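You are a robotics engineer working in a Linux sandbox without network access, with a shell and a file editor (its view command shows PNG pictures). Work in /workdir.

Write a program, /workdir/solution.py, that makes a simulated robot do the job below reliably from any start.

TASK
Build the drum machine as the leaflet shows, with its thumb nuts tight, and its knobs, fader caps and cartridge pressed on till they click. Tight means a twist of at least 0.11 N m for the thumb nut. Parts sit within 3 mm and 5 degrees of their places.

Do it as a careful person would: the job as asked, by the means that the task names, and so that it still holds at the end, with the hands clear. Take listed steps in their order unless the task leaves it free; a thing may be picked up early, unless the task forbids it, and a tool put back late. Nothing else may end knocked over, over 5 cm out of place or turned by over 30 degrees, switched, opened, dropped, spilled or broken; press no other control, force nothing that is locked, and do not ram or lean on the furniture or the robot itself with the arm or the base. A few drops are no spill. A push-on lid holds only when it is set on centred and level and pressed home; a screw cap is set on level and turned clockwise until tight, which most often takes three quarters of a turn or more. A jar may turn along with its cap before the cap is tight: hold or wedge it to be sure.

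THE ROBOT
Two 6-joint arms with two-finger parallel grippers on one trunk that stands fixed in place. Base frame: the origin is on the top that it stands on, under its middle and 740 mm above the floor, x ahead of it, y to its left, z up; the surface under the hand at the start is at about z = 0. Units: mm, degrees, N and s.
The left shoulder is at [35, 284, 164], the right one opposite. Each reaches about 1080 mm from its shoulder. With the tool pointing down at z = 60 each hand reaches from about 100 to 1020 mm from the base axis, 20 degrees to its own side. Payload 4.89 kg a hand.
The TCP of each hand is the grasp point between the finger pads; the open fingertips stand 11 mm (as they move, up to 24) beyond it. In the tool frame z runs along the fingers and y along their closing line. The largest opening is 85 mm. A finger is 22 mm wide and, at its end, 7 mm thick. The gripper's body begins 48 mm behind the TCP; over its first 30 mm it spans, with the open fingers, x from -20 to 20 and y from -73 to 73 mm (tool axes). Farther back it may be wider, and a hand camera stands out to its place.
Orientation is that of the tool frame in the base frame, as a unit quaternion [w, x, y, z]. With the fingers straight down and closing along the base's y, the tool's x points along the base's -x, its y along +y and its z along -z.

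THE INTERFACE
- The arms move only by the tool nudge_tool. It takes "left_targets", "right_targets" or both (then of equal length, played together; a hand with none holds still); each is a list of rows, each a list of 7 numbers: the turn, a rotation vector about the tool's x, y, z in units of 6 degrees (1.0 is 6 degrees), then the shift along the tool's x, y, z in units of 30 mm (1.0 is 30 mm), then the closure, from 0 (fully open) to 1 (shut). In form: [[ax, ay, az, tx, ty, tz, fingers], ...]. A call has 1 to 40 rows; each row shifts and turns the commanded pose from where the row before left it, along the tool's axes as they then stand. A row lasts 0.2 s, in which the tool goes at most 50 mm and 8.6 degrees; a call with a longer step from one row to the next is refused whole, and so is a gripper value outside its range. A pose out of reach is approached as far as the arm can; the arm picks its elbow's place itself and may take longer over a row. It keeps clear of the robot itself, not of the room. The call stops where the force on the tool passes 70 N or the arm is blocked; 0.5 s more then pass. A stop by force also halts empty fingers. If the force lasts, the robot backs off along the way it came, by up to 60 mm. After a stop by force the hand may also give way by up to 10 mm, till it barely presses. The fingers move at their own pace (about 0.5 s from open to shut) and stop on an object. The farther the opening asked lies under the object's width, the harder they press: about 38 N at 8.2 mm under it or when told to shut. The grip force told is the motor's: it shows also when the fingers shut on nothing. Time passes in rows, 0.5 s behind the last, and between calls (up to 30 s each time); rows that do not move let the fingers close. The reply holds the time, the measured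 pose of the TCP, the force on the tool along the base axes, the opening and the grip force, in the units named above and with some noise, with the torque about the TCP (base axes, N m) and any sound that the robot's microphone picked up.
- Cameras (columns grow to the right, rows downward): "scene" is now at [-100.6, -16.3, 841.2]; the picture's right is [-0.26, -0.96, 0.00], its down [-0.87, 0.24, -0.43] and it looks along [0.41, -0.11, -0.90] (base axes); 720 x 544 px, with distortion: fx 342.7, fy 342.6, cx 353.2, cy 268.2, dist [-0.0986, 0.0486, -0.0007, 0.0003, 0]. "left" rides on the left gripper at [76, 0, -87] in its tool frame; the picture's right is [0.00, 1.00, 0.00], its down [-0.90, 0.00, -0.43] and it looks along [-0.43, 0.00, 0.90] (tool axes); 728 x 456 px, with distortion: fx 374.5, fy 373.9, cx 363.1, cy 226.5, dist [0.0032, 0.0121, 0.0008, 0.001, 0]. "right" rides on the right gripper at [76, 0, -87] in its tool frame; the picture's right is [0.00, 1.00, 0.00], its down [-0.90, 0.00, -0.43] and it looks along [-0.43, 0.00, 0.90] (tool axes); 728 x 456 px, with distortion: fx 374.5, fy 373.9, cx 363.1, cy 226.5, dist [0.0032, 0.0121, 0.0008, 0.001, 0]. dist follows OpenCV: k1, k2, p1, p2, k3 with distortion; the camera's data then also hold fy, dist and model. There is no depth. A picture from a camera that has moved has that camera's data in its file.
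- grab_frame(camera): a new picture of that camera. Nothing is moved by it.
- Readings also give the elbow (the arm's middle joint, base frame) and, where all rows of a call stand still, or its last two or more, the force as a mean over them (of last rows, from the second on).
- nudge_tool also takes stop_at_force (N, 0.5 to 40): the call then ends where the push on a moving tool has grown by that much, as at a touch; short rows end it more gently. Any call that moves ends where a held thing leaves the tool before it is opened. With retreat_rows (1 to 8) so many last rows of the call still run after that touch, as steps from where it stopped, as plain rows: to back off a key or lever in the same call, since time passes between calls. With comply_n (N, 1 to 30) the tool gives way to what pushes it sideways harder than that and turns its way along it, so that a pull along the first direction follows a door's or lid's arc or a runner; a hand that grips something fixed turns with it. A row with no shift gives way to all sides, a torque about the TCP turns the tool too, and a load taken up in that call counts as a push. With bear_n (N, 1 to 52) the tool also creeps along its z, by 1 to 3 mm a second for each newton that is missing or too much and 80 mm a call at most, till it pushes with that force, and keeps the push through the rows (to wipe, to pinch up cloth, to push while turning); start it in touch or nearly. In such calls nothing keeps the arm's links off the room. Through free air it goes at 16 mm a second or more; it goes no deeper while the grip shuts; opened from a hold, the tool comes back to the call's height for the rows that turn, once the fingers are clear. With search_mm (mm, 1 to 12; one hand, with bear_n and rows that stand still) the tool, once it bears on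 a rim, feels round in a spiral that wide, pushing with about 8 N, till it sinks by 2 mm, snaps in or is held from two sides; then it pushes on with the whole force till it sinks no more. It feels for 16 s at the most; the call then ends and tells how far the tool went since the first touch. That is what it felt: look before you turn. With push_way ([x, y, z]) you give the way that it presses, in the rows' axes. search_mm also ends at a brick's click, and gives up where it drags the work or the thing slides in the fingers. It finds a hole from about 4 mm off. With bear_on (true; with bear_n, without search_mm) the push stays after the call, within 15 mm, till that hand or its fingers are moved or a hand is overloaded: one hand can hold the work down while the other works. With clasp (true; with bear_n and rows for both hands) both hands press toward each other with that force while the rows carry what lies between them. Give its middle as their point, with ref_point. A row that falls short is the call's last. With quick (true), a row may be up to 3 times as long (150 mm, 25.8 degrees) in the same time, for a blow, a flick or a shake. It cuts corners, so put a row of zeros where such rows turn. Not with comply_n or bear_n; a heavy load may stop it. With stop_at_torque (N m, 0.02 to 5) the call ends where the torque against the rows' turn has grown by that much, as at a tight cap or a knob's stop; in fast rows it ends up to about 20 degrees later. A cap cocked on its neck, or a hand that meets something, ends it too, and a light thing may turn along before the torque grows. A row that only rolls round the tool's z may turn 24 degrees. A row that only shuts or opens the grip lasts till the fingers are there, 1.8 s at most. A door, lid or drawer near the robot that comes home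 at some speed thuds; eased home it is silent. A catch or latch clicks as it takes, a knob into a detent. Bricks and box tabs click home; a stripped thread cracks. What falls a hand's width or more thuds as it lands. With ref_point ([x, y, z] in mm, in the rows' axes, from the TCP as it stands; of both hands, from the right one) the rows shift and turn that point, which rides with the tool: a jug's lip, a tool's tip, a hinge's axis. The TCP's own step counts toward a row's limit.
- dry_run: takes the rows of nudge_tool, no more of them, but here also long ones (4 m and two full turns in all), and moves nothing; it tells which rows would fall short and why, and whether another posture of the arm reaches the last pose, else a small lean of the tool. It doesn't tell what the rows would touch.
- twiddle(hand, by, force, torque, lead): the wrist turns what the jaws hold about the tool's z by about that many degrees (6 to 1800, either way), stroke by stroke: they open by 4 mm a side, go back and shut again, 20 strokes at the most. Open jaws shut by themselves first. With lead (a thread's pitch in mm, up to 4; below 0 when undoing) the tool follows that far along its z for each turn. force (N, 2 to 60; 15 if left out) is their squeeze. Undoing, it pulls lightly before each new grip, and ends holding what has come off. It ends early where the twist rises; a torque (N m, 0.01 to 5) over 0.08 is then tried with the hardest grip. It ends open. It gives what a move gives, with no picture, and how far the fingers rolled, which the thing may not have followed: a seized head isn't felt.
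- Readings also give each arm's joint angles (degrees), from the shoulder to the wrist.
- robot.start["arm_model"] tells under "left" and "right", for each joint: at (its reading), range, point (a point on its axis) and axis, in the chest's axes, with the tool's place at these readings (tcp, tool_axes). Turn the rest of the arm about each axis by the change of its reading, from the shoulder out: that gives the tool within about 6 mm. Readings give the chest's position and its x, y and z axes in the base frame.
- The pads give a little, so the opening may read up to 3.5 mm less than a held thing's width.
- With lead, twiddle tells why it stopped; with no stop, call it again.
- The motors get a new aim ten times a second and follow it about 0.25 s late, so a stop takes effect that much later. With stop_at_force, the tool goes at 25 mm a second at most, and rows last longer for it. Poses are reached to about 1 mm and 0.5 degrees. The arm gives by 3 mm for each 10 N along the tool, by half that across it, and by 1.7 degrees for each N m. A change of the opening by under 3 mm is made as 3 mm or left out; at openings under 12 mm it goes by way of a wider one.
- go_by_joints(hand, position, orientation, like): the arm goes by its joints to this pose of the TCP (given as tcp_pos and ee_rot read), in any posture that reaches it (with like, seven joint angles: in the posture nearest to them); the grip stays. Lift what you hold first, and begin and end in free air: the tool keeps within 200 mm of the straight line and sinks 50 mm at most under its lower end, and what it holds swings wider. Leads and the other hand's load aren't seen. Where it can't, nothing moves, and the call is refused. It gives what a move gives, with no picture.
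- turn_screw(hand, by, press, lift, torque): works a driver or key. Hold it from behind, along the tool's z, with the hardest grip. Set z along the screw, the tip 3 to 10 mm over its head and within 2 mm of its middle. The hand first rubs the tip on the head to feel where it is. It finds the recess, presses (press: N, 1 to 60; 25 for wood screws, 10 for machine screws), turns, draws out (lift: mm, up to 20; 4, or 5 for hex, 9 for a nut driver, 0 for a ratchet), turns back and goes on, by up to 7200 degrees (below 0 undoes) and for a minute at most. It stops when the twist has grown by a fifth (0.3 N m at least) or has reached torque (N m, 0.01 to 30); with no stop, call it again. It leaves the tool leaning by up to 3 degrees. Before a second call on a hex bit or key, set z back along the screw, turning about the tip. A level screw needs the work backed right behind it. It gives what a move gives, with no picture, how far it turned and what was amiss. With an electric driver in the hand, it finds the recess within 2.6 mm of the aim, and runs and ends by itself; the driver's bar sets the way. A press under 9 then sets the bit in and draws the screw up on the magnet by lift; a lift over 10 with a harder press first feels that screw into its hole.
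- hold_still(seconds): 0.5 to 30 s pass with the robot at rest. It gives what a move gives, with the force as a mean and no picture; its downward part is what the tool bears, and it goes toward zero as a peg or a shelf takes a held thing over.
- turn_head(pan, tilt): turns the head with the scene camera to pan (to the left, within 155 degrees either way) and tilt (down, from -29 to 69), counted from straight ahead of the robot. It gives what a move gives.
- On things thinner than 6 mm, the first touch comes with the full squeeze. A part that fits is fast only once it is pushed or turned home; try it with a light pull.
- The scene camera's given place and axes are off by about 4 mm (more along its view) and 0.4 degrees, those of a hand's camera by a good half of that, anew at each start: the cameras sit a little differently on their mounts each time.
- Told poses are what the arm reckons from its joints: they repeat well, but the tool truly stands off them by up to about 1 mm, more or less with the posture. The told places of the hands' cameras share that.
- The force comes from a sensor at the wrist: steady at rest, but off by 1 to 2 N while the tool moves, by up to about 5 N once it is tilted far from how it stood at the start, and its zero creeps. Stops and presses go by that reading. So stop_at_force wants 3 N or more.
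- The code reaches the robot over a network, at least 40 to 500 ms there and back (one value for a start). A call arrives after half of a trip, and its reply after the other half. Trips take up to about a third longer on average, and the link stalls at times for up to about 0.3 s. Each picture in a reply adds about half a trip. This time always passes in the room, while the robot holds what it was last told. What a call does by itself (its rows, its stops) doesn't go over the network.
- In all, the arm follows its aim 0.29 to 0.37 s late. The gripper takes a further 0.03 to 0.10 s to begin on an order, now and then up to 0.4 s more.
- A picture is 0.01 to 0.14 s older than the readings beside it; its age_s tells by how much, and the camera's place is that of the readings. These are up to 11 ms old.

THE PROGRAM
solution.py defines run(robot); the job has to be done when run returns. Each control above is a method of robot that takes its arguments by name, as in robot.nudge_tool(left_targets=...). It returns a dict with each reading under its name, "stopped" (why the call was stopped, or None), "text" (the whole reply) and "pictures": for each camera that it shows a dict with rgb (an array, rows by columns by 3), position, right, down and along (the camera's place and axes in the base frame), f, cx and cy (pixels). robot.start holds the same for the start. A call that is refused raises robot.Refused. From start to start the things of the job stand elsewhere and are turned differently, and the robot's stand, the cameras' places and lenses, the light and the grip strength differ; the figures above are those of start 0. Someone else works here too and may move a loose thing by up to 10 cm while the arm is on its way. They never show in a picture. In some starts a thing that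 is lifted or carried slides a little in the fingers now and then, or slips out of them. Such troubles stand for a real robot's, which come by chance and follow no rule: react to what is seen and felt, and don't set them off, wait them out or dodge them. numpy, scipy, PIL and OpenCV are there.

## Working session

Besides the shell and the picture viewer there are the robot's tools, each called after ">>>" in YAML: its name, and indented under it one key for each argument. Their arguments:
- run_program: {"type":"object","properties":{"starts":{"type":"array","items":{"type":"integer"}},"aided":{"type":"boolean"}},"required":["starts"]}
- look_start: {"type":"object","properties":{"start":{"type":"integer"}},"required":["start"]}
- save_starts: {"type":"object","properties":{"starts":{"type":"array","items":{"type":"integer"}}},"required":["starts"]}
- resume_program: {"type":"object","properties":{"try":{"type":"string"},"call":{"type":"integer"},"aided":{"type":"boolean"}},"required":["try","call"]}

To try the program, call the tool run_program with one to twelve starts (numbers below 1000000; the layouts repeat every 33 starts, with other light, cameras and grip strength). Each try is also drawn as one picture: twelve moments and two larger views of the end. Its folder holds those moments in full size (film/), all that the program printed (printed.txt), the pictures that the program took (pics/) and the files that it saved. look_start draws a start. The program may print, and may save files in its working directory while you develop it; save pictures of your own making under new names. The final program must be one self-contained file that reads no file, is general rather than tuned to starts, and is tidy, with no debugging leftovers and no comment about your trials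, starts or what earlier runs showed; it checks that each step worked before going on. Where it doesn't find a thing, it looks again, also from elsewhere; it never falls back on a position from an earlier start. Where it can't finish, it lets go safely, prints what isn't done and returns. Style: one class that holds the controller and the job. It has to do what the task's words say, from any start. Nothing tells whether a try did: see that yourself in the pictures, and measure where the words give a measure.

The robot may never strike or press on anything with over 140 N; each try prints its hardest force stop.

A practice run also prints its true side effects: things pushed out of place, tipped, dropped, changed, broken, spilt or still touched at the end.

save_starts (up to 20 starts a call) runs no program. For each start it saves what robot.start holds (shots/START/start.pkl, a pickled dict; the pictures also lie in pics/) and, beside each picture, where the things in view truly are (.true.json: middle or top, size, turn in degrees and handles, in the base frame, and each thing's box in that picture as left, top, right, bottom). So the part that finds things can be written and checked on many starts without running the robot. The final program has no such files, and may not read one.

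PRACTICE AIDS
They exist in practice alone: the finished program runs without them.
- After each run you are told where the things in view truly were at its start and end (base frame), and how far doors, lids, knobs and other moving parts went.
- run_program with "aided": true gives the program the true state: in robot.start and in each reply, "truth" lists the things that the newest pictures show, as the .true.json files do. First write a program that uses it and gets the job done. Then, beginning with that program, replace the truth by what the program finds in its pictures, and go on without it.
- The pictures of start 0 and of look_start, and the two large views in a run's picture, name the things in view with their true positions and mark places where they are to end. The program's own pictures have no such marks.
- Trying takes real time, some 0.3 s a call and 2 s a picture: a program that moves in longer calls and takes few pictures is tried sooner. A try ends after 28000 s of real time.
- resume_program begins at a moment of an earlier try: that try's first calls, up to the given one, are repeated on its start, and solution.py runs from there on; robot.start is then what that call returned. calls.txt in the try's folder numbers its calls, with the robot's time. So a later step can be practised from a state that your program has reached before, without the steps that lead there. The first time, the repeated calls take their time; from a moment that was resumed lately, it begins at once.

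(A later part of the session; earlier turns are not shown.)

>>> run_program:
  starts: [136,137,138,139,140,141,142,143,144,145,146,147]

```text
start 136: the program ran to its end; ended at 1555 s after 510 calls; force stops 0; side effects: none; picture: runs/047_start136/film.png
truly, at the start (base frame, mm): drum machine case middle [313.0, -250.0, 25.0], turned -90.0 degrees; red pad middle [76.0, -67.0, 15.0], turned 139.0 degrees; red pad middle [336.0, 154.0, 15.0], turned 153.0 degrees; yellow pad middle [355.0, 72.0, 15.0], turned -19.0 degrees; yellow pad middle [560.0, 82.0, 15.0], turned 27.0 degrees; green pad middle [135.0, 53.0, 15.0], turned 156.0 degrees; green pad middle [61.0, -178.0, 15.0], turned 78.0 degrees; blue pad middle [231.0, 27.0, 15.0], turned -128.0 degrees; blue pad middle [346.0, -30.0, 15.0], turned 75.0 degrees; top panel middle [297.0, -555.0, 18.0], turned 164.0 degrees; thumb nut middle [169.0, -237.0, 8.0], turned -98.0 degrees; thumb nut middle [105.0, 110.0, 8.0], turned -110.0 degrees; thumb nut middle [194.0, -184.0, 8.0], turned 123.0 degrees; thumb nut middle [492.0, -262.0, 8.0], turned 40.0 degrees; red knob middle [458.0, -43.0, 9.0], turned -9.0 degrees; yellow knob middle [505.0, 16.0, 9.0], turned 13.0 degrees
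truly, at the end (base frame, mm): drum machine case middle [311.0, -248.0, 25.0], turned -90.0 degrees; red pad middle [301.0, -157.0, 29.0], turned 90.0 degrees; red pad middle [257.0, -156.0, 29.0], turned 90.0 degrees; yellow pad middle [256.0, -200.0, 29.0], turned 0.0 degrees; yellow pad middle [301.0, -201.0, 29.0], turned 0.0 degrees; green pad middle [301.0, -244.0, 29.0], turned 90.0 degrees; green pad middle [256.0, -244.0, 29.0], turned 90.0 degrees; blue pad middle [256.0, -288.0, 29.0], turned 180.0 degrees; blue pad middle [301.0, -289.0, 29.0], turned 90.0 degrees; top panel middle [311.0, -247.0, 52.0], turned -90.0 degrees; thumb nut middle [381.0, -379.0, 44.0], turned -122.0 degrees; thumb nut middle [382.0, -119.0, 44.0], turned 161.0 degrees; thumb nut middle [241.0, -378.0, 44.0], turned 91.0 degrees; thumb nut middle [242.0, -118.0, 44.0], turned -2.0 degrees; red knob middle [362.0, -156.0, 47.0], turned -20.0 degrees; yellow knob middle [361.0, -200.0, 47.0], turned -18.0 degrees
The drum machine is built.

start 137: the program ran to its end; ended at 1706 s after 529 calls; force stops 0; side effects: none; picture: runs/047_start137/film.png
truly, at the start (base frame, mm): drum machine case middle [321.0, -299.0, 25.0], turned -91.0 degrees; red pad middle [187.0, -257.0, 15.0], turned -41.0 degrees; red pad middle [389.0, -101.0, 15.0], turned 175.0 degrees; yellow pad middle [496.0, 69.0, 15.0], turned 101.0 degrees; yellow pad middle [502.0, 141.0, 15.0], turned -69.0 degrees; green pad middle [99.0, 27.0, 15.0], turned 0.0 degrees; green pad middle [359.0, 26.0, 15.0], turned -109.0 degrees; blue pad middle [151.0, -197.0, 15.0], turned 80.0 degrees; blue pad middle [227.0, -81.0, 15.0], turned 134.0 degrees; top panel middle [318.0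, -654.0, 18.0], turned -7.0 degrees; thumb nut middle [108.0, -108.0, 8.0], turned 38.0 degrees; thumb nut middle [575.0, -65.0, 8.0], turned 175.0 degrees; thumb nut middle [513.0, -2.0, 8.0], turned 70.0 degrees; thumb nut middle [278.0, 118.0, 8.0], turned -30.0 degrees; red knob middle [305.0, -54.0, 9.0], turned 172.0 degrees; yellow knob middle [462.0, -152.0, 9.0], turned -38.0 degrees
truly, at the end (base frame, mm): drum machine case middle [316.0, -299.0, 25.0], turned -90.0 degrees; red pad middle [261.0, -207.0, 29.0], turned 0.0 degrees; red pad middle [304.0, -207.0, 29.0], turned -179.0 degrees; yellow pad middle [260.0, -251.0, 29.0], turned 90.0 degrees; yellow pad middle [305.0, -251.0, 29.0], turned -90.0 degrees; green pad middle [261.0, -295.0, 29.0], turned 0.0 degrees; green pad middle [304.0, -295.0, 29.0], turned -90.0 degrees; blue pad middle [305.0, -339.0, 29.0], turned 91.0 degrees; blue pad middle [261.0, -339.0, 29.0], turned 90.0 degrees; top panel middle [315.0, -299.0, 52.0], turned -90.0 degrees; thumb nut middle [245.0, -170.0, 44.0], turned -25.0 degrees; thumb nut middle [387.0, -429.0, 44.0], turned 94.0 degrees; thumb nut middle [385.0, -169.0, 44.0], turned 27.0 degrees; thumb nut middle [247.0, -430.0, 44.0], turned -88.0 degrees; red knob middle [365.0, -207.0, 47.0], turned 145.0 degrees; yellow knob middle [366.0, -251.0, 47.0], turned -48.0 degrees
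The drum machine is built.

start 138: the program ran to its end; ended at 1700 s after 506 calls; force stops 0; side effects: none; picture: runs/047_start138/film.png
truly, at the start (base frame, mm): drum machine case middle [315.0, -116.0, 25.0], turned -88.0 degrees; red pad middle [215.0, 255.0, 15.0], turned -74.0 degrees; red pad middle [111.0, 108.0, 15.0], turned -71.0 degrees; yellow pad middle [424.0, 80.0, 15.0], turned -134.0 degrees; yellow pad middle [336.0, 235.0, 15.0], turned 67.0 degrees; green pad middle [171.0, -106.0, 15.0], turned 132.0 degrees; green pad middle [458.0, 153.0, 15.0], turned -40.0 degrees; blue pad middle [111.0, -9.0, 15.0], turned -96.0 degrees; blue pad middle [290.0, 316.0, 15.0], turned 17.0 degrees; top panel middle [270.0, -494.0, 18.0], turned -117.0 degrees; thumb nut middle [49.0, 103.0, 8.0], turned -99.0 degrees; thumb nut middle [313.0, 118.0, 8.0], turned 36.0 degrees; thumb nut middle [189.0, 154.0, 8.0], turned 97.0 degrees; thumb nut middle [32.0, 306.0, 8.0], turned -143.0 degrees; red knob middle [501.0, 336.0, 9.0], turned 124.0 degrees; yellow knob middle [525.0, 143.0, 9.0], turned -177.0 degrees
truly, at the end (base frame, mm): drum machine case middle [312.0, -116.0, 25.0], turned -88.0 degrees; red pad middle [298.0, -25.0, 29.0], turned -87.0 degrees; red pad middle [254.0, -26.0, 29.0], turned -88.0 degrees; yellow pad middle [300.0, -68.0, 29.0], turned -178.0 degrees; yellow pad middle [255.0, -71.0, 29.0], turned 92.0 degrees; green pad middle [302.0, -112.0, 29.0], turned 92.0 degrees; green pad middle [258.0, -114.0, 29.0], turned -88.0 degrees; blue pad middle [259.0, -159.0, 29.0], turned -88.0 degrees; blue pad middle [303.0, -157.0, 29.0], turned 2.0 degrees; top panel middle [312.0, -116.0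, 52.0], turned -88.0 degrees; thumb nut middle [387.0, -244.0, 44.0], turned -121.0 degrees; thumb nut middle [247.0, -249.0, 44.0], turned -42.0 degrees; thumb nut middle [377.0, 16.0, 44.0], turned 34.0 degrees; thumb nut middle [237.0, 11.0, 44.0], turned 155.0 degrees; red knob middle [359.0, -23.0, 47.0], turned 116.0 degrees; yellow knob middle [360.0, -67.0, 47.0], turned 172.0 degrees
The drum machine is built.

start 139: the program ran to its end; ended at 1828 s after 605 calls; force stops 0; side effects: none; picture: runs/047_start139/film.png
truly, at the start (base frame, mm): drum machine case middle [325.0, -243.0, 25.0], turned -93.0 degrees; red pad middle [470.0, 163.0, 15.0], turned -109.0 degrees; red pad middle [51.0, 132.0, 15.0], turned -137.0 degrees; yellow pad middle [201.0, 154.0, 15.0], turned 156.0 degrees; yellow pad middle [177.0, 259.0, 15.0], turned -141.0 degrees; green pad middle [77.0, -124.0, 15.0], turned 155.0 degrees; green pad middle [142.0, -117.0, 15.0], turned 38.0 degrees; blue pad middle [265.0, 91.0, 15.0], turned 15.0 degrees; blue pad middle [474.0, -110.0, 15.0], turned -8.0 degrees; top panel middle [421.0, -595.0, 18.0], turned -68.0 degrees; thumb nut middle [136.0, -219.0, 8.0], turned -54.0 degrees; thumb nut middle [321.0, 159.0, 8.0], turned 177.0 degrees; thumb nut middle [492.0, 24.0, 8.0], turned 33.0 degrees; thumb nut middle [334.0, 47.0, 8.0], turned -51.0 degrees; red knob middle [557.0, 70.0, 9.0], turned -98.0 degrees; yellow knob middle [429.0, 76.0, 9.0], turned 113.0 degrees
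truly, at the end (base frame, mm): drum machine case middle [322.0, -242.0, 25.0], turned -93.0 degrees; red pad middle [317.0, -149.0, 29.0], turned -93.0 degrees; red pad middle [273.0, -147.0, 29.0], turned -93.0 degrees; yellow pad middle [314.0, -194.0, 29.0], turned 177.0 degrees; yellow pad middle [270.0, -191.0, 29.0], turned 177.0 degrees; green pad middle [268.0, -234.0, 29.0], turned 87.0 degrees; green pad middle [312.0, -237.0, 29.0], turned -3.0 degrees; blue pad middle [265.0, -279.0, 29.0], turned -4.0 degrees; blue pad middle [309.0, -281.0, 29.0], turned -3.0 degrees; top panel middle [322.0, -242.0, 52.0], turned -94.0 degrees; thumb nut middle [260.0, -108.0, 44.0], turned -76.0 degrees; thumb nut middle [400.0, -116.0, 44.0], turned 95.0 degrees; thumb nut middle [384.0, -376.0, 44.0], turned -34.0 degrees; thumb nut middle [245.0, -368.0, 44.0], turned -115.0 degrees; red knob middle [377.0, -153.0, 47.0], turned 0.0 degrees; yellow knob middle [375.0, -197.0, 47.0], turned 81.0 degrees
The drum machine is built.

start 140: the program ran to its end; ended at 1824 s after 551 calls; force stops 0; side effects: none; picture: runs/047_start140/film.png
truly, at the start (base frame, mm): drum machine case middle [313.0, -200.0, 25.0], turned -90.0 degrees; red pad middle [307.0, 5.0, 15.0], turned 66.0 degrees; red pad middle [133.0, 107.0, 15.0], turned 60.0 degrees; yellow pad middle [435.0, 111.0, 15.0], turned 10.0 degrees; yellow pad middle [433.0, 0.0, 15.0], turned 141.0 degrees; green pad middle [503.0, 125.0, 15.0], turned 81.0 degrees; green pad middle [174.0, -173.0, 15.0], turned -97.0 degrees; blue pad middle [257.0, 118.0, 15.0], turned 90.0 degrees; blue pad middle [261.0, 230.0, 15.0], turned -113.0 degrees; top panel middle [300.0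, -554.0, 18.0], turned 155.0 degrees; thumb nut middle [261.0, 166.0, 8.0], turned -164.0 degrees; thumb nut middle [237.0, 5.0, 8.0], turned -150.0 degrees; thumb nut middle [449.0, -86.0, 8.0], turned 107.0 degrees; thumb nut middle [534.0, 70.0, 8.0], turned 130.0 degrees; red knob middle [163.0, -9.0, 9.0], turned 40.0 degrees; yellow knob middle [429.0, -204.0, 9.0], turned 174.0 degrees
truly, at the end (base frame, mm): drum machine case middle [312.0, -199.0, 25.0], turned -90.0 degrees; red pad middle [256.0, -107.0, 29.0], turned 90.0 degrees; red pad middle [300.0, -107.0, 29.0], turned 0.0 degrees; yellow pad middle [301.0, -152.0, 29.0], turned 1.0 degrees; yellow pad middle [257.0, -152.0, 29.0], turned -179.0 degrees; green pad middle [301.0, -196.0, 29.0], turned 91.0 degrees; green pad middle [257.0, -195.0, 29.0], turned -89.0 degrees; blue pad middle [301.0, -240.0, 29.0], turned 1.0 degrees; blue pad middle [257.0, -240.0, 29.0], turned -179.0 degrees; top panel middle [312.0, -199.0, 52.0], turned -90.0 degrees; thumb nut middle [381.0, -69.0, 44.0], turned 137.0 degrees; thumb nut middle [383.0, -329.0, 44.0], turned 165.0 degrees; thumb nut middle [243.0, -330.0, 44.0], turned 47.0 degrees; thumb nut middle [241.0, -70.0, 44.0], turned 67.0 degrees; red knob middle [361.0, -107.0, 47.0], turned 50.0 degrees; yellow knob middle [362.0, -151.0, 47.0], turned 166.0 degrees
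The drum machine is built.

start 141: the program ran to its end; ended at 1532 s after 506 calls; force stops 0; side effects: none; picture: runs/047_start141/film.png
truly, at the start (base frame, mm): drum machine case middle [324.0, -215.0, 25.0], turned -91.0 degrees; red pad middle [261.0, 26.0, 15.0], turned 135.0 degrees; red pad middle [73.0, -101.0, 15.0], turned -83.0 degrees; yellow pad middle [99.0, 51.0, 15.0], turned 109.0 degrees; yellow pad middle [360.0, 193.0, 15.0], turned -153.0 degrees; green pad middle [461.0, 158.0, 15.0], turned -96.0 degrees; green pad middle [127.0, -87.0, 15.0], turned 87.0 degrees; blue pad middle [218.0, 212.0, 15.0], turned -79.0 degrees; blue pad middle [531.0, 219.0, 15.0], turned -33.0 degrees; top panel middle [302.0, -562.0, 18.0], turned -150.0 degrees; thumb nut middle [355.0, 74.0, 8.0], turned 122.0 degrees; thumb nut middle [526.0, 35.0, 8.0], turned 144.0 degrees; thumb nut middle [476.0, -6.0, 8.0], turned -159.0 degrees; thumb nut middle [427.0, 102.0, 8.0], turned 13.0 degrees; red knob middle [131.0, 131.0, 9.0], turned 39.0 degrees; yellow knob middle [568.0, 37.0, 9.0], turned 90.0 degrees
truly, at the end (base frame, mm): drum machine case middle [323.0, -214.0, 25.0], turned -91.0 degrees; red pad middle [312.0, -121.0, 29.0], turned 89.0 degrees; red pad middle [269.0, -121.0, 29.0], turned -91.0 degrees; yellow pad middle [269.0, -165.0, 29.0], turned 89.0 degrees; yellow pad middle [312.0, -166.0, 29.0], turned 178.0 degrees; green pad middle [312.0, -210.0, 29.0], turned -92.0 degrees; green pad middle [268.0, -209.0, 29.0], turned 89.0 degrees; blue pad middle [267.0, -253.0, 29.0], turned -91.0 degrees; blue pad middle [311.0, -254.0, 29.0], turned -90.0 degrees; top panel middle [323.0, -213.0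, 52.0], turned -90.0 degrees; thumb nut middle [254.0, -83.0, 44.0], turned 64.0 degrees; thumb nut middle [391.0, -345.0, 44.0], turned 65.0 degrees; thumb nut middle [251.0, -343.0, 44.0], turned 143.0 degrees; thumb nut middle [394.0, -85.0, 44.0], turned -27.0 degrees; red knob middle [374.0, -123.0, 47.0], turned 52.0 degrees; yellow knob middle [373.0, -167.0, 47.0], turned 62.0 degrees
The drum machine is built.

start 142: the program ran to its end; ended at 2032 s after 681 calls; force stops 0; side effects: none; picture: runs/047_start142/film.png
truly, at the start (base frame, mm): drum machine case middle [263.0, -150.0, 25.0], turned -90.0 degrees; red pad middle [457.0, 193.0, 15.0], turned 42.0 degrees; red pad middle [101.0, 161.0, 15.0], turned -55.0 degrees; yellow pad middle [70.0, -203.0, 15.0], turned 117.0 degrees; yellow pad middle [144.0, 65.0, 15.0], turned -84.0 degrees; green pad middle [281.0, 97.0, 15.0], turned -103.0 degrees; green pad middle [136.0, 301.0, 15.0], turned 136.0 degrees; blue pad middle [537.0, 146.0, 15.0], turned 1.0 degrees; blue pad middle [441.0, -29.0, 15.0], turned 178.0 degrees; top panel middle [277.0, -515.0, 18.0], turned 77.0 degrees; thumb nut middle [216.0, 112.0, 8.0], turned -9.0 degrees; thumb nut middle [381.0, -22.0, 8.0], turned -48.0 degrees; thumb nut middle [346.0, 97.0, 8.0], turned -75.0 degrees; thumb nut middle [100.0, -24.0, 8.0], turned -42.0 degrees; red knob middle [385.0, -75.0, 9.0], turned -74.0 degrees; yellow knob middle [424.0, -115.0, 9.0], turned -15.0 degrees
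truly, at the end (base frame, mm): drum machine case middle [261.0, -150.0, 25.0], turned -89.0 degrees; red pad middle [205.0, -59.0, 29.0], turned 1.0 degrees; red pad middle [249.0, -59.0, 29.0], turned -89.0 degrees; yellow pad middle [206.0, -103.0, 29.0], turned -179.0 degrees; yellow pad middle [249.0, -102.0, 29.0], turned -89.0 degrees; green pad middle [250.0, -146.0, 29.0], turned -89.0 degrees; green pad middle [206.0, -147.0, 29.0], turned -179.0 degrees; blue pad middle [206.0, -190.0, 29.0], turned 1.0 degrees; blue pad middle [250.0, -191.0, 29.0], turned -180.0 degrees; top panel middle [260.0, -151.0, 52.0], turned -89.0 degrees; thumb nut middle [192.0, -281.0, 44.0], turned -63.0 degrees; thumb nut middle [190.0, -21.0, 44.0], turned -88.0 degrees; thumb nut middle [330.0, -19.0, 44.0], turned -112.0 degrees; thumb nut middle [332.0, -279.0, 44.0], turned -65.0 degrees; red knob middle [310.0, -58.0, 47.0], turned -84.0 degrees; yellow knob middle [310.0, -102.0, 47.0], turned -25.0 degrees
The drum machine is built.

start 143: the program ran to its end; ended at 1266 s after 404 calls; force stops 0; side effects: none; picture: runs/047_start143/film.png
truly, at the start (base frame, mm): drum machine case middle [313.0, -300.0, 25.0], turned -90.0 degrees; red pad middle [475.0, -11.0, 15.0], turned -153.0 degrees; red pad middle [292.0, 18.0, 15.0], turned -97.0 degrees; yellow pad middle [411.0, -46.0, 15.0], turned -2.0 degrees; yellow pad middle [137.0, 133.0, 15.0], turned -5.0 degrees; green pad middle [82.0, -209.0, 15.0], turned 44.0 degrees; green pad middle [141.0, -255.0, 15.0], turned -22.0 degrees; blue pad middle [103.0, 35.0, 15.0], turned 51.0 degrees; blue pad middle [397.0, 119.0, 15.0], turned 156.0 degrees; top panel middle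 [196.0, -640.0, 18.0], turned 96.0 degrees; thumb nut middle [447.0, -297.0, 8.0], turned 68.0 degrees; thumb nut middle [348.0, -32.0, 8.0], turned 111.0 degrees; thumb nut middle [568.0, 32.0, 8.0], turned -62.0 degrees; red knob middle [270.0, -72.0, 9.0], turned 69.0 degrees; yellow knob middle [444.0, -240.0, 9.0], turned 37.0 degrees; green knob middle [326.0, -90.0, 9.0], turned 22.0 degrees
truly, at the end (base frame, mm): drum machine case middle [307.0, -300.0, 25.0], turned -89.0 degrees; red pad middle [295.0, -209.0, 29.0], turned -179.0 degrees; red pad middle [251.0, -210.0, 29.0], turned -89.0 degrees; yellow pad middle [252.0, -253.0, 29.0], turned 1.0 degrees; yellow pad middle [296.0, -252.0, 29.0], turned -89.0 degrees; green pad middle [296.0, -297.0, 29.0], turned 92.0 degrees; green pad middle [252.0, -298.0, 29.0], turned 1.0 degrees; blue pad middle [253.0, -342.0, 29.0], turned 91.0 degrees; blue pad middle [297.0, -340.0, 29.0], turned 91.0 degrees; top panel middle [306.0, -301.0, 52.0], turned -89.0 degrees; thumb nut middle [375.0, -169.0, 44.0], turned -73.0 degrees; thumb nut middle [447.0, -297.0, 8.0], turned 68.0 degrees; thumb nut middle [348.0, -32.0, 8.0], turned 111.0 degrees; thumb nut middle [240.0, -432.0, 44.0], turned -142.0 degrees; red knob middle [270.0, -72.0, 9.0], turned 69.0 degrees; yellow knob middle [444.0, -240.0, 9.0], turned 37.0 degrees
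Stopped: the yellow nut did not go on. Not done: thumb nut, thumb nut, red knob, yellow knob, green knob, blue knob, fader cap, fader cap, cartridge.

start 144: the program ran to its end; ended at 2048 s after 585 calls; force stops 0; side effects: none; picture: runs/047_start144/film.png
truly, at the start (base frame, mm): drum machine case middle [313.0, -421.0, 25.0], turned -93.0 degrees; red pad middle [447.0, -193.0, 15.0], turned 129.0 degrees; red pad middle [320.0, -162.0, 15.0], turned 69.0 degrees; yellow pad middle [182.0, -244.0, 15.0], turned 114.0 degrees; yellow pad middle [84.0, -57.0, 15.0], turned -170.0 degrees; green pad middle [383.0, -107.0, 15.0], turned 15.0 degrees; green pad middle [470.0, -64.0, 15.0], turned -50.0 degrees; blue pad middle [313.0, 6.0, 15.0], turned -148.0 degrees; blue pad middle [117.0, -121.0, 15.0], turned -165.0 degrees; top panel middle [189.0, -784.0, 18.0], turned -155.0 degrees; thumb nut middle [406.0, 4.0, 8.0], turned -113.0 degrees; thumb nut middle [297.0, -45.0, 8.0], turned -134.0 degrees; thumb nut middle [473.0, -273.0, 8.0], turned 100.0 degrees; thumb nut middle [579.0, -111.0, 8.0], turned 126.0 degrees; red knob middle [23.0, -98.0, 9.0], turned -22.0 degrees; yellow knob middle [253.0, -82.0, 9.0], turned -36.0 degrees
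truly, at the end (base frame, mm): drum machine case middle [306.0, -420.0, 25.0], turned -94.0 degrees; red pad middle [301.0, -327.0, 29.0], turned 86.0 degrees; red pad middle [258.0, -324.0, 29.0], turned 86.0 degrees; yellow pad middle [254.0, -368.0, 29.0], turned 86.0 degrees; yellow pad middle [298.0, -371.0, 29.0], turned -94.0 degrees; green pad middle [296.0, -415.0, 29.0], turned -4.0 degrees; green pad middle [251.0, -412.0, 29.0], turned -94.0 degrees; blue pad middle [248.0, -456.0, 29.0], turned -94.0 degrees; blue pad middle [292.0, -459.0, 29.0], turned 176.0 degrees; top panel middle [305.0, -420.0, 52.0], turned -94.0 degrees; thumb nut middle [385.0, -295.0, 44.0], turned 178.0 degrees; thumb nut middle [245.0, -285.0, 44.0], turned -155.0 degrees; thumb nut middle [367.0, -554.0, 44.0], turned -43.0 degrees; thumb nut middle [227.0, -545.0, 44.0], turned 8.0 degrees; yellow knob middle [359.0, -375.0, 47.0], turned -91.0 degrees; green knob middle [356.0, -419.0, 47.0], turned 170.0 degrees
The drum machine is built.

start 145: the program ran to its end; ended at 1902 s after 620 calls; force stops 0; side effects: none; picture: runs/047_start145/film.png
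truly, at the start (base frame, mm): drum machine case middle [306.0, -269.0, 25.0], turned -92.0 degrees; red pad middle [366.0, -61.0, 15.0], turned -7.0 degrees; red pad middle [173.0, 164.0, 15.0], turned 90.0 degrees; yellow pad middle [455.0, -49.0, 15.0], turned 13.0 degrees; yellow pad middle [399.0, 111.0, 15.0], turned -101.0 degrees; green pad middle [146.0, -95.0, 15.0], turned -136.0 degrees; green pad middle [449.0, -258.0, 15.0], turned 135.0 degrees; blue pad middle [487.0, -133.0, 15.0], turned -110.0 degrees; blue pad middle [539.0, 45.0, 15.0], turned 143.0 degrees; top panel middle [110.0, -708.0, 18.0], turned -90.0 degrees; thumb nut middle [121.0, -173.0, 8.0], turned 169.0 degrees; thumb nut middle [107.0, -34.0, 8.0], turned -130.0 degrees; thumb nut middle [156.0, -8.0, 8.0], turned 166.0 degrees; thumb nut middle [214.0, -19.0, 8.0], turned -19.0 degrees; red knob middle [603.0, -26.0, 9.0], turned 77.0 degrees; yellow knob middle [284.0, -69.0, 9.0], turned -176.0 degrees
truly, at the end (base frame, mm): drum machine case middle [298.0, -265.0, 25.0], turned -92.0 degrees; red pad middle [291.0, -173.0, 29.0], turned -2.0 degrees; red pad middle [247.0, -172.0, 29.0], turned 88.0 degrees; yellow pad middle [289.0, -217.0, 29.0], turned -2.0 degrees; yellow pad middle [245.0, -216.0, 29.0], turned -92.0 degrees; green pad middle [287.0, -261.0, 29.0], turned 178.0 degrees; green pad middle [244.0, -260.0, 29.0], turned 88.0 degrees; blue pad middle [242.0, -303.0, 29.0], turned -92.0 degrees; blue pad middle [287.0, -305.0, 29.0], turned 88.0 degrees; top panel middle [298.0, -266.0, 52.0], turned -91.0 degrees; thumb nut middle [233.0, -133.0, 44.0], turned -178.0 degrees; thumb nut middle [364.0, -397.0, 44.0], turned -158.0 degrees; thumb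 nut middle [372.0, -138.0, 44.0], turned 101.0 degrees; thumb nut middle [224.0, -393.0, 44.0], turned -51.0 degrees; red knob middle [351.0, -175.0, 47.0], turned 1.0 degrees; yellow knob middle [350.0, -219.0, 47.0], turned 172.0 degrees
The drum machine is built.

start 146: the program ran to its end; ended at 2019 s after 590 calls; force stops 0; side effects: none; picture: runs/047_start146/film.png
truly, at the start (base frame, mm): drum machine case middle [305.0, -236.0, 25.0], turned -99.0 degrees; red pad middle [148.0, 203.0, 15.0], turned -48.0 degrees; red pad middle [132.0, 135.0, 15.0], turned 56.0 degrees; yellow pad middle [343.0, 184.0, 15.0], turned 98.0 degrees; yellow pad middle [293.0, 11.0, 15.0], turned 18.0 degrees; green pad middle [464.0, -90.0, 15.0], turned -117.0 degrees; green pad middle [53.0, -140.0, 15.0], turned 14.0 degrees; blue pad middle [198.0, 82.0, 15.0], turned -22.0 degrees; blue pad middle [559.0, 127.0, 15.0], turned 75.0 degrees; top panel middle [377.0, -619.0, 18.0], turned 162.0 degrees; thumb nut middle [462.0, -27.0, 8.0], turned 131.0 degrees; thumb nut middle [447.0, 55.0, 8.0], turned -33.0 degrees; thumb nut middle [562.0, 60.0, 8.0], turned -125.0 degrees; thumb nut middle [373.0, -22.0, 8.0], turned -143.0 degrees; red knob middle [209.0, -22.0, 9.0], turned -87.0 degrees; yellow knob middle [475.0, 154.0, 9.0], turned -21.0 degrees
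truly, at the end (base frame, mm): drum machine case middle [305.0, -235.0, 25.0], turned -98.0 degrees; red pad middle [307.0, -142.0, 29.0], turned -98.0 degrees; red pad middle [263.0, -136.0, 29.0], turned -9.0 degrees; yellow pad middle [257.0, -180.0, 29.0], turned 81.0 degrees; yellow pad middle [301.0, -186.0, 29.0], turned -9.0 degrees; green pad middle [251.0, -222.0, 29.0], turned -99.0 degrees; green pad middle [294.0, -229.0, 29.0], turned -9.0 degrees; blue pad middle [288.0, -273.0, 29.0], turned -99.0 degrees; blue pad middle [244.0, -266.0, 29.0], turned -8.0 degrees; top panel middle [305.0, -234.0, 52.0], turned -98.0 degrees; thumb nut middle [216.0, -353.0, 44.0], turned 64.0 degrees; thumb nut middle [393.0, -117.0, 44.0], turned -89.0 degrees; thumb nut middle [355.0, -374.0, 44.0], turned 162.0 degrees; thumb nut middle [255.0, -96.0, 44.0], turned 170.0 degrees; red knob middle [368.0, -151.0, 47.0], turned -85.0 degrees; yellow knob middle [361.0, -195.0, 47.0], turned -59.0 degrees
The drum machine is built.

start 147: the program ran to its end; ended at 1627 s after 517 calls; force stops 0; side effects: none; picture: runs/047_start147/film.png
truly, at the start (base frame, mm): drum machine case middle [319.0, -270.0, 25.0], turned -92.0 degrees; red pad middle [159.0, -77.0, 15.0], turned -130.0 degrees; red pad middle [89.0, 99.0, 15.0], turned 123.0 degrees; yellow pad middle [182.0, -207.0, 15.0], turned 33.0 degrees; yellow pad middle [303.0, 74.0, 15.0], turned -99.0 degrees; green pad middle [337.0, 180.0, 15.0], turned -137.0 degrees; green pad middle [403.0, 115.0, 15.0], turned 95.0 degrees; blue pad middle [404.0, -9.0, 15.0], turned -104.0 degrees; blue pad middle [146.0, 170.0, 15.0], turned 79.0 degrees; top panel middle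 [207.0, -643.0, 18.0], turned -143.0 degrees; thumb nut middle [502.0, -40.0, 8.0], turned 67.0 degrees; thumb nut middle [280.0, -24.0, 8.0], turned -103.0 degrees; thumb nut middle [480.0, -126.0, 8.0], turned 84.0 degrees; thumb nut middle [198.0, 80.0, 8.0], turned -56.0 degrees; red knob middle [168.0, 8.0, 9.0], turned -26.0 degrees; yellow knob middle [193.0, 128.0, 9.0], turned -179.0 degrees
truly, at the end (base frame, mm): drum machine case middle [316.0, -268.0, 25.0], turned -92.0 degrees; red pad middle [265.0, -174.0, 29.0], turned 178.0 degrees; red pad middle [309.0, -176.0, 29.0], turned 88.0 degrees; yellow pad middle [263.0, -218.0, 29.0], turned 88.0 degrees; yellow pad middle [307.0, -220.0, 29.0], turned -92.0 degrees; green pad middle [261.0, -262.0, 29.0], turned 178.0 degrees; green pad middle [306.0, -264.0, 29.0], turned 88.0 degrees; blue pad middle [304.0, -308.0, 29.0], turned -92.0 degrees; blue pad middle [260.0, -306.0, 29.0], turned 88.0 degrees; top panel middle [316.0, -267.0, 52.0], turned -92.0 degrees; thumb nut middle [242.0, -396.0, 44.0], turned 5.0 degrees; thumb nut middle [382.0, -400.0, 44.0], turned -147.0 degrees; thumb nut middle [251.0, -136.0, 44.0], turned 45.0 degrees; thumb nut middle [391.0, -140.0, 44.0], turned -122.0 degrees; red knob middle [369.0, -178.0, 47.0], turned -18.0 degrees; yellow knob middle [368.0, -222.0, 47.0], turned 172.0 degrees
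The drum machine is built.
```

View /workdir/runs/047_start143/film.png

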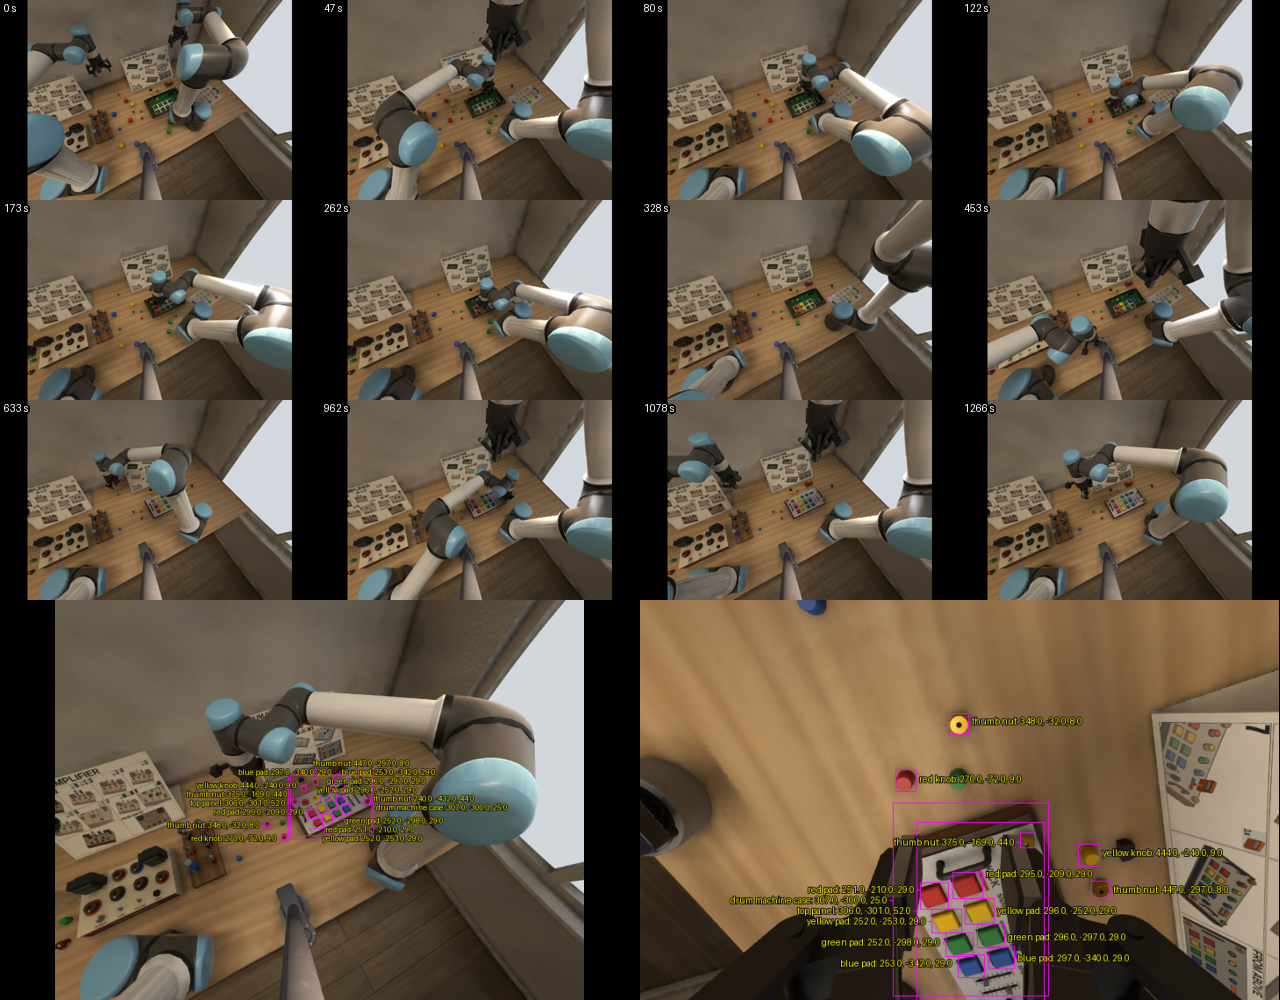

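```bash
cd /workdir && ls runs/047_start143 runs/047_start143/pics | tail -40 && tail -90 runs/047_start143/calls.txt | cut -c1-220; cat src/x_debug.py | head -80
```

```text
409_right.json
409_right.png
411_right.json
411_right.png
413_right.json
413_right.png
417_left.json
417_left.png
420_right.json
420_right.png
422_right.json
422_right.png
424_right.json
424_right.png
426_right.json
426_right.png
428_right.json
428_right.png
430_right.json
430_right.png
433_left.json
433_left.png
437_right.json
437_right.png
439_right.json
439_right.png
442_right.json
442_right.png
444_right.json
444_right.png
446_right.json
446_right.png
448_right.json
448_right.png
451_left.json
451_left.png
454_right.json
454_right.png
456_right.json
456_right.png
315 873.8 s nudge_tool
316 875.5 s nudge_tool
317 877.8 s nudge_tool
318 882.2 s nudge_tool
319 882.5 s grab_frame
320 883.9 s nudge_tool
321 886.2 s nudge_tool
322 887.5 s nudge_tool
323 888.8 s nudge_tool
324 890.1 s nudge_tool
325 891.9 s nudge_tool
326 893.2 s nudge_tool
327 898.9 s nudge_tool
328 900.4 s nudge_tool
329 901.7 s nudge_tool
330 961.8 s twiddle
331 1021.4 s twiddle
332 1053.0 s twiddle
333 1054.3 s nudge_tool
334 1056.1 s nudge_tool
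335 1057.5 s nudge_tool
336 1059.8 s nudge_tool
337 1061.7 s nudge_tool
338 1067.2 s nudge_tool
339 1070.8 s nudge_tool
340 1071.1 s grab_frame
341 1074.9 s nudge_tool
342 1078.4 s nudge_tool
343 1078.7 s grab_frame
344 1082.5 s nudge_tool
345 1086.0 s nudge_tool
346 1086.3 s grab_frame
347 1090.1 s nudge_tool
348 1093.2 s nudge_tool
349 1093.5 s grab_frame
350 1097.1 s nudge_tool
351 1102.7 s nudge_tool
352 1103.0 s grab_frame
353 1110.4 s nudge_tool
354 1110.7 s grab_frame
355 1116.1 s nudge_tool
356 1116.4 s grab_frame
357 1121.8 s nudge_tool
358 1122.1 s grab_frame
359 1129.3 s nudge_tool
360 1129.6 s grab_frame
361 1133.4 s nudge_tool
362 1133.7 s grab_frame
363 1138.0 s nudge_tool
364 1142.1 s nudge_tool
365 1142.5 s grab_frame
366 1147.0 s nudge_tool
367 1152.5 s nudge_tool
368 1152.8 s grab_frame
369 1160.2 s nudge_tool
370 1160.7 s grab_frame
371 1166.9 s nudge_tool
372 1167.2 s grab_frame
373 1172.6 s nudge_tool
374 1172.9 s grab_frame
375 1180.1 s nudge_tool
376 1180.4 s grab_frame
377 1184.2 s nudge_tool
378 1184.4 s grab_frame
379 1188.8 s nudge_tool
380 1193.0 s nudge_tool
381 1193.2 s grab_frame
382 1197.7 s nudge_tool
383 1203.3 s nudge_tool
384 1203.6 s grab_frame
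385 1211.0 s nudge_tool
386 1211.3 s grab_frame
387 1220.5 s nudge_tool
388 1221.9 s nudge_tool
389 1222.2 s grab_frame
390 1227.7 s nudge_tool
391 1228.2 s grab_frame
392 1231.9 s nudge_tool
393 1232.2 s grab_frame
394 1236.0 s nudge_tool
395 1236.3 s grab_frame
396 1240.7 s nudge_tool
397 1244.8 s nudge_tool
398 1245.0 s grab_frame
399 1249.6 s nudge_tool
400 1255.1 s nudge_tool
401 1255.4 s grab_frame
402 1262.8 s nudge_tool
403 1263.1 s grab_frame
404 1265.6 s nudge_tool


import pickle, zlib, base64, time, traceback, sys
np.set_printoptions(suppress=True, precision=1, linewidth=200)
LOG=open('log.txt','w')
def log(*a): print(*[round(float(x),1) if isinstance(x,float) else x for x in a],file=LOG,flush=True)
def six(T): return np.r_[T[:3,3],rotvec(turn(z=-heading(T))@T)[:2],heading(T)]
def tsix(T): return six(T@DOWN)
class Spy:
    def __init__(s,r,n): s.r=r; s.n=n; s.start=r.start; s.Refused=r.Refused; s.last={}
    def __getattr__(s,k):
        f=getattr(s.r,k)
        def g(**a):
            s.n+=1; r=f(**a); s.last=r
            o={k:(round(float(v),2) if isinstance(v,float) else v) for k,v in a.items() if not k.endswith('targets')}
            h='left' if 'left_targets' in a or a.get('hand')=='left' else 'right'
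            o.pop('push_way',0);o.pop('hand',0)
            if k!='grab_frame':
                st=r.get('stopped') or ''
                odd=(st and 'changed by as much' not in st and 'two sides' not in st and 'torque asked' not in st) or r.get('heard','snap')!='snap' or 'leant' in r['text'] or 'would meet' in r['text']
                known=[a+b for a in HANDS for b in ('_tcp_pos','_ee_rot','_wrist_force','_moment','_width','_gripper_force','_joint angles','_elbow',"_mean force"," joints allow a turn about the tool's z of")]+['stopped','text','clock','chest position','chest axes','head pan, tilt','truth','pictures']
                log('  !#%d'%s.n if odd else '   .%d'%s.n,k[:5],h[0],o or '',r[h+'_tcp_pos'],'F',r[h+'_wrist_force'],'w',r[h+'_width'],st[:130] if odd else st[-0:60].replace('the force on the tool','')[:45],{k[-40:]:str(v)[:120] for k,v in r.items() if k not in known and not k.startswith(('stopped in','stops so','hardest'))} or '')
            return r
        return g
class Debug(DrumMachineBuilder):
    def __init__(s,robot):
        st=pickle.loads(zlib.decompress(base64.b64decode(STATE))) if STATE else None
        super().__init__(Spy(robot,st['n'] if st else 0))
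        s.step=0;s.rec=0
        if st: vars(s).update(st['vars']); s.sounds='';s.mount={h:s.mount.get(h,MOUNT) for h in HANDS}
    def checkpoint(s,name):
        v={k:x for k,x in vars(s).items() if k!='robot' and not callable(x)};v['reading']={k:x for k,x in v['reading'].items() if k!='pictures'}
        open('state_%s.b64'%name,'wb').write(base64.b64encode(zlib.compress(pickle.dumps(dict(n=s.robot.n,vars=v)))))
    def look(s,hand):
        v=super().look(hand);s.view=None
        d={k:x for k,x in vars(v).items() if k in('pose','lens','dist','tool')}
        d.update(rgb=v.rgb.astype(np.uint8),hand=hand,width=s.width(hand),wood=s.wood[hand],case=s.case,panel=s.panel,fitted=s.fitted,truth=s.robot.last.get('truth'),plan=getattr(s,'plan',None),held=s.held is not None,loose=s.loose)
        pickle.dump(d,open('v%04d.pkl'%s.robot.n,'wb'));log('   .%d look'%s.robot.n,hand[0])
        p=s.held
        if p is not None and hasattr(p,'part'):
            f=fit_edges(v,placed(inverse(p.grip),SHAPES[p.part.kind]),v.tool,[1.5,0.3,3.0,0.2,1.5,0.2],(14,8,5,3,2,2),paint=paint_of(v,p.part.colour));d=inverse(v.tool)@f.pose
            log('  held #%d'%s.robot.n,p.part.kind,d[:3,3],rotvec(d),'%.2f %d'%(f.share,f.count),[(np.round(apply(inverse(v.tool@inverse(p.grip)),t['centre'])-[0,0,t['size'][2]/2*(t['tilt']<30)],1),t['tilt']) for t in s.robot.last.get('truth',[]) if p.part.kind in t['name'] and t['centre'][2]>75])
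        return v
    def take(s,plan):
        s.plan=plan
        log(' take #%d'%s.robot.n,plan.part.colour,plan.part.kind,plan.hand,six(plan.part.pose),'cost %.0f'%plan.cost,'' if plan.seat is not None else 'RELAY %s'%tsix(plan.goal@plan.grip),'tool',tsix(plan.part.pose@plan.grip)[3:])
        r=super().take(plan)
        if not r: log('  !take FAILED #%d'%s.robot.n,s.width(plan.hand),'seen',plan.part.seen,six(plan.part.pose))
        return r
    def holds(s,plan):
        was=s.held;r=super().holds(plan)
        if was is not None and not r: log('  !LOST #%d'%s.robot.n,s.width(plan.hand),tsix(s.tool(plan.hand)))
        return r
    def inspect(s,kind,colour,spot):
        n=s.robot.n;p=super().inspect(kind,colour,spot);T=[(t['centre'],t['tilt']) for t in s.robot.last.get('truth',[]) if kind in t['name'] and np.hypot(*np.subtract(t['centre'],spot)[:2])<25]
        log('  !inspect #%d-%d'%(n,s.robot.n),colour,kind,spot,p and (corners_of(kind,p.pose).mean(0),'tilt %.0f low %.1f'%(np.degrees(np.arccos(p.pose[2,2])),corners_of(kind,p.pose)[:,2].min())),T);return p
    def recover(s,*a):
        s.rec+=1;r=super().recover(*a);s.rec-=1;log('  !recover #%d'%s.robot.n,r,'t=%.0f cpu=%.0f'%(s.reading['clock'],time.process_time()));return r
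    def pick_up(s,plan):
        super().pick_up(plan)
        if s.rec: log('  !pick_up #%d'%s.robot.n,plan.hand,s.held is not None,'w',s.width(plan.hand),plan.width,'cost %.0f'%plan.cost,'lean %.0f -> %.0f'%(lean(plan.part.pose@plan.grip),lean(plan.goal@plan.grip)),'goal tilt %.0f'%np.degrees(np.arccos(plan.goal[2,2])))
    def insert(s,plan):
        n=s.robot.n;r=super().insert(plan);d=s.tool(plan.hand)-s.case@plan.seat@plan.grip
        log('  %sinsert #%d'%('' if r else '!',s.robot.n),plan.part.kind,r,d[:3,3],s.sounds,'case',six(s.case)[[0,1,2,5]]);return r
    def make_fast(s,plan):
        r=super().make_fast(plan);log('  %sfast #%d'%('' if r[0] else '!',s.robot.n),plan.part.kind,r[0],r[1],s.sounds);return r
    def fell_on_seat(s,plan):
        n=s.robot.n;r=super().fell_on_seat(plan)
        if s.robot.n>n: log('  !fell_on_seat #%d'%s.robot.n,r,s.tool(plan.hand)[2,3])
        return r
    def scout(s,*a):
        super().scout(*a)
        if s.step: log('  !scout #%d'%s.robot.n,a[0],np.array(a[1:]))
    def find_case(s,*a):
        b=s.case;r=super().find_case(*a)
        if s.step and (not r or max(apart(b,s.case))>4): log('  !case #%d'%s.robot.n,r,six(b),six(s.case))
        return r
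    def take_panel(s,plan):
        s.plan=None;log(' panel #%d'%s.robot.n,plan.hand,six(s.panel),'cost %.0f'%plan.cost,tsix(plan.grip));r=super().take_panel(plan)
        if not r: log('  !take_panel FAILED #%d'%s.robot.n)
```

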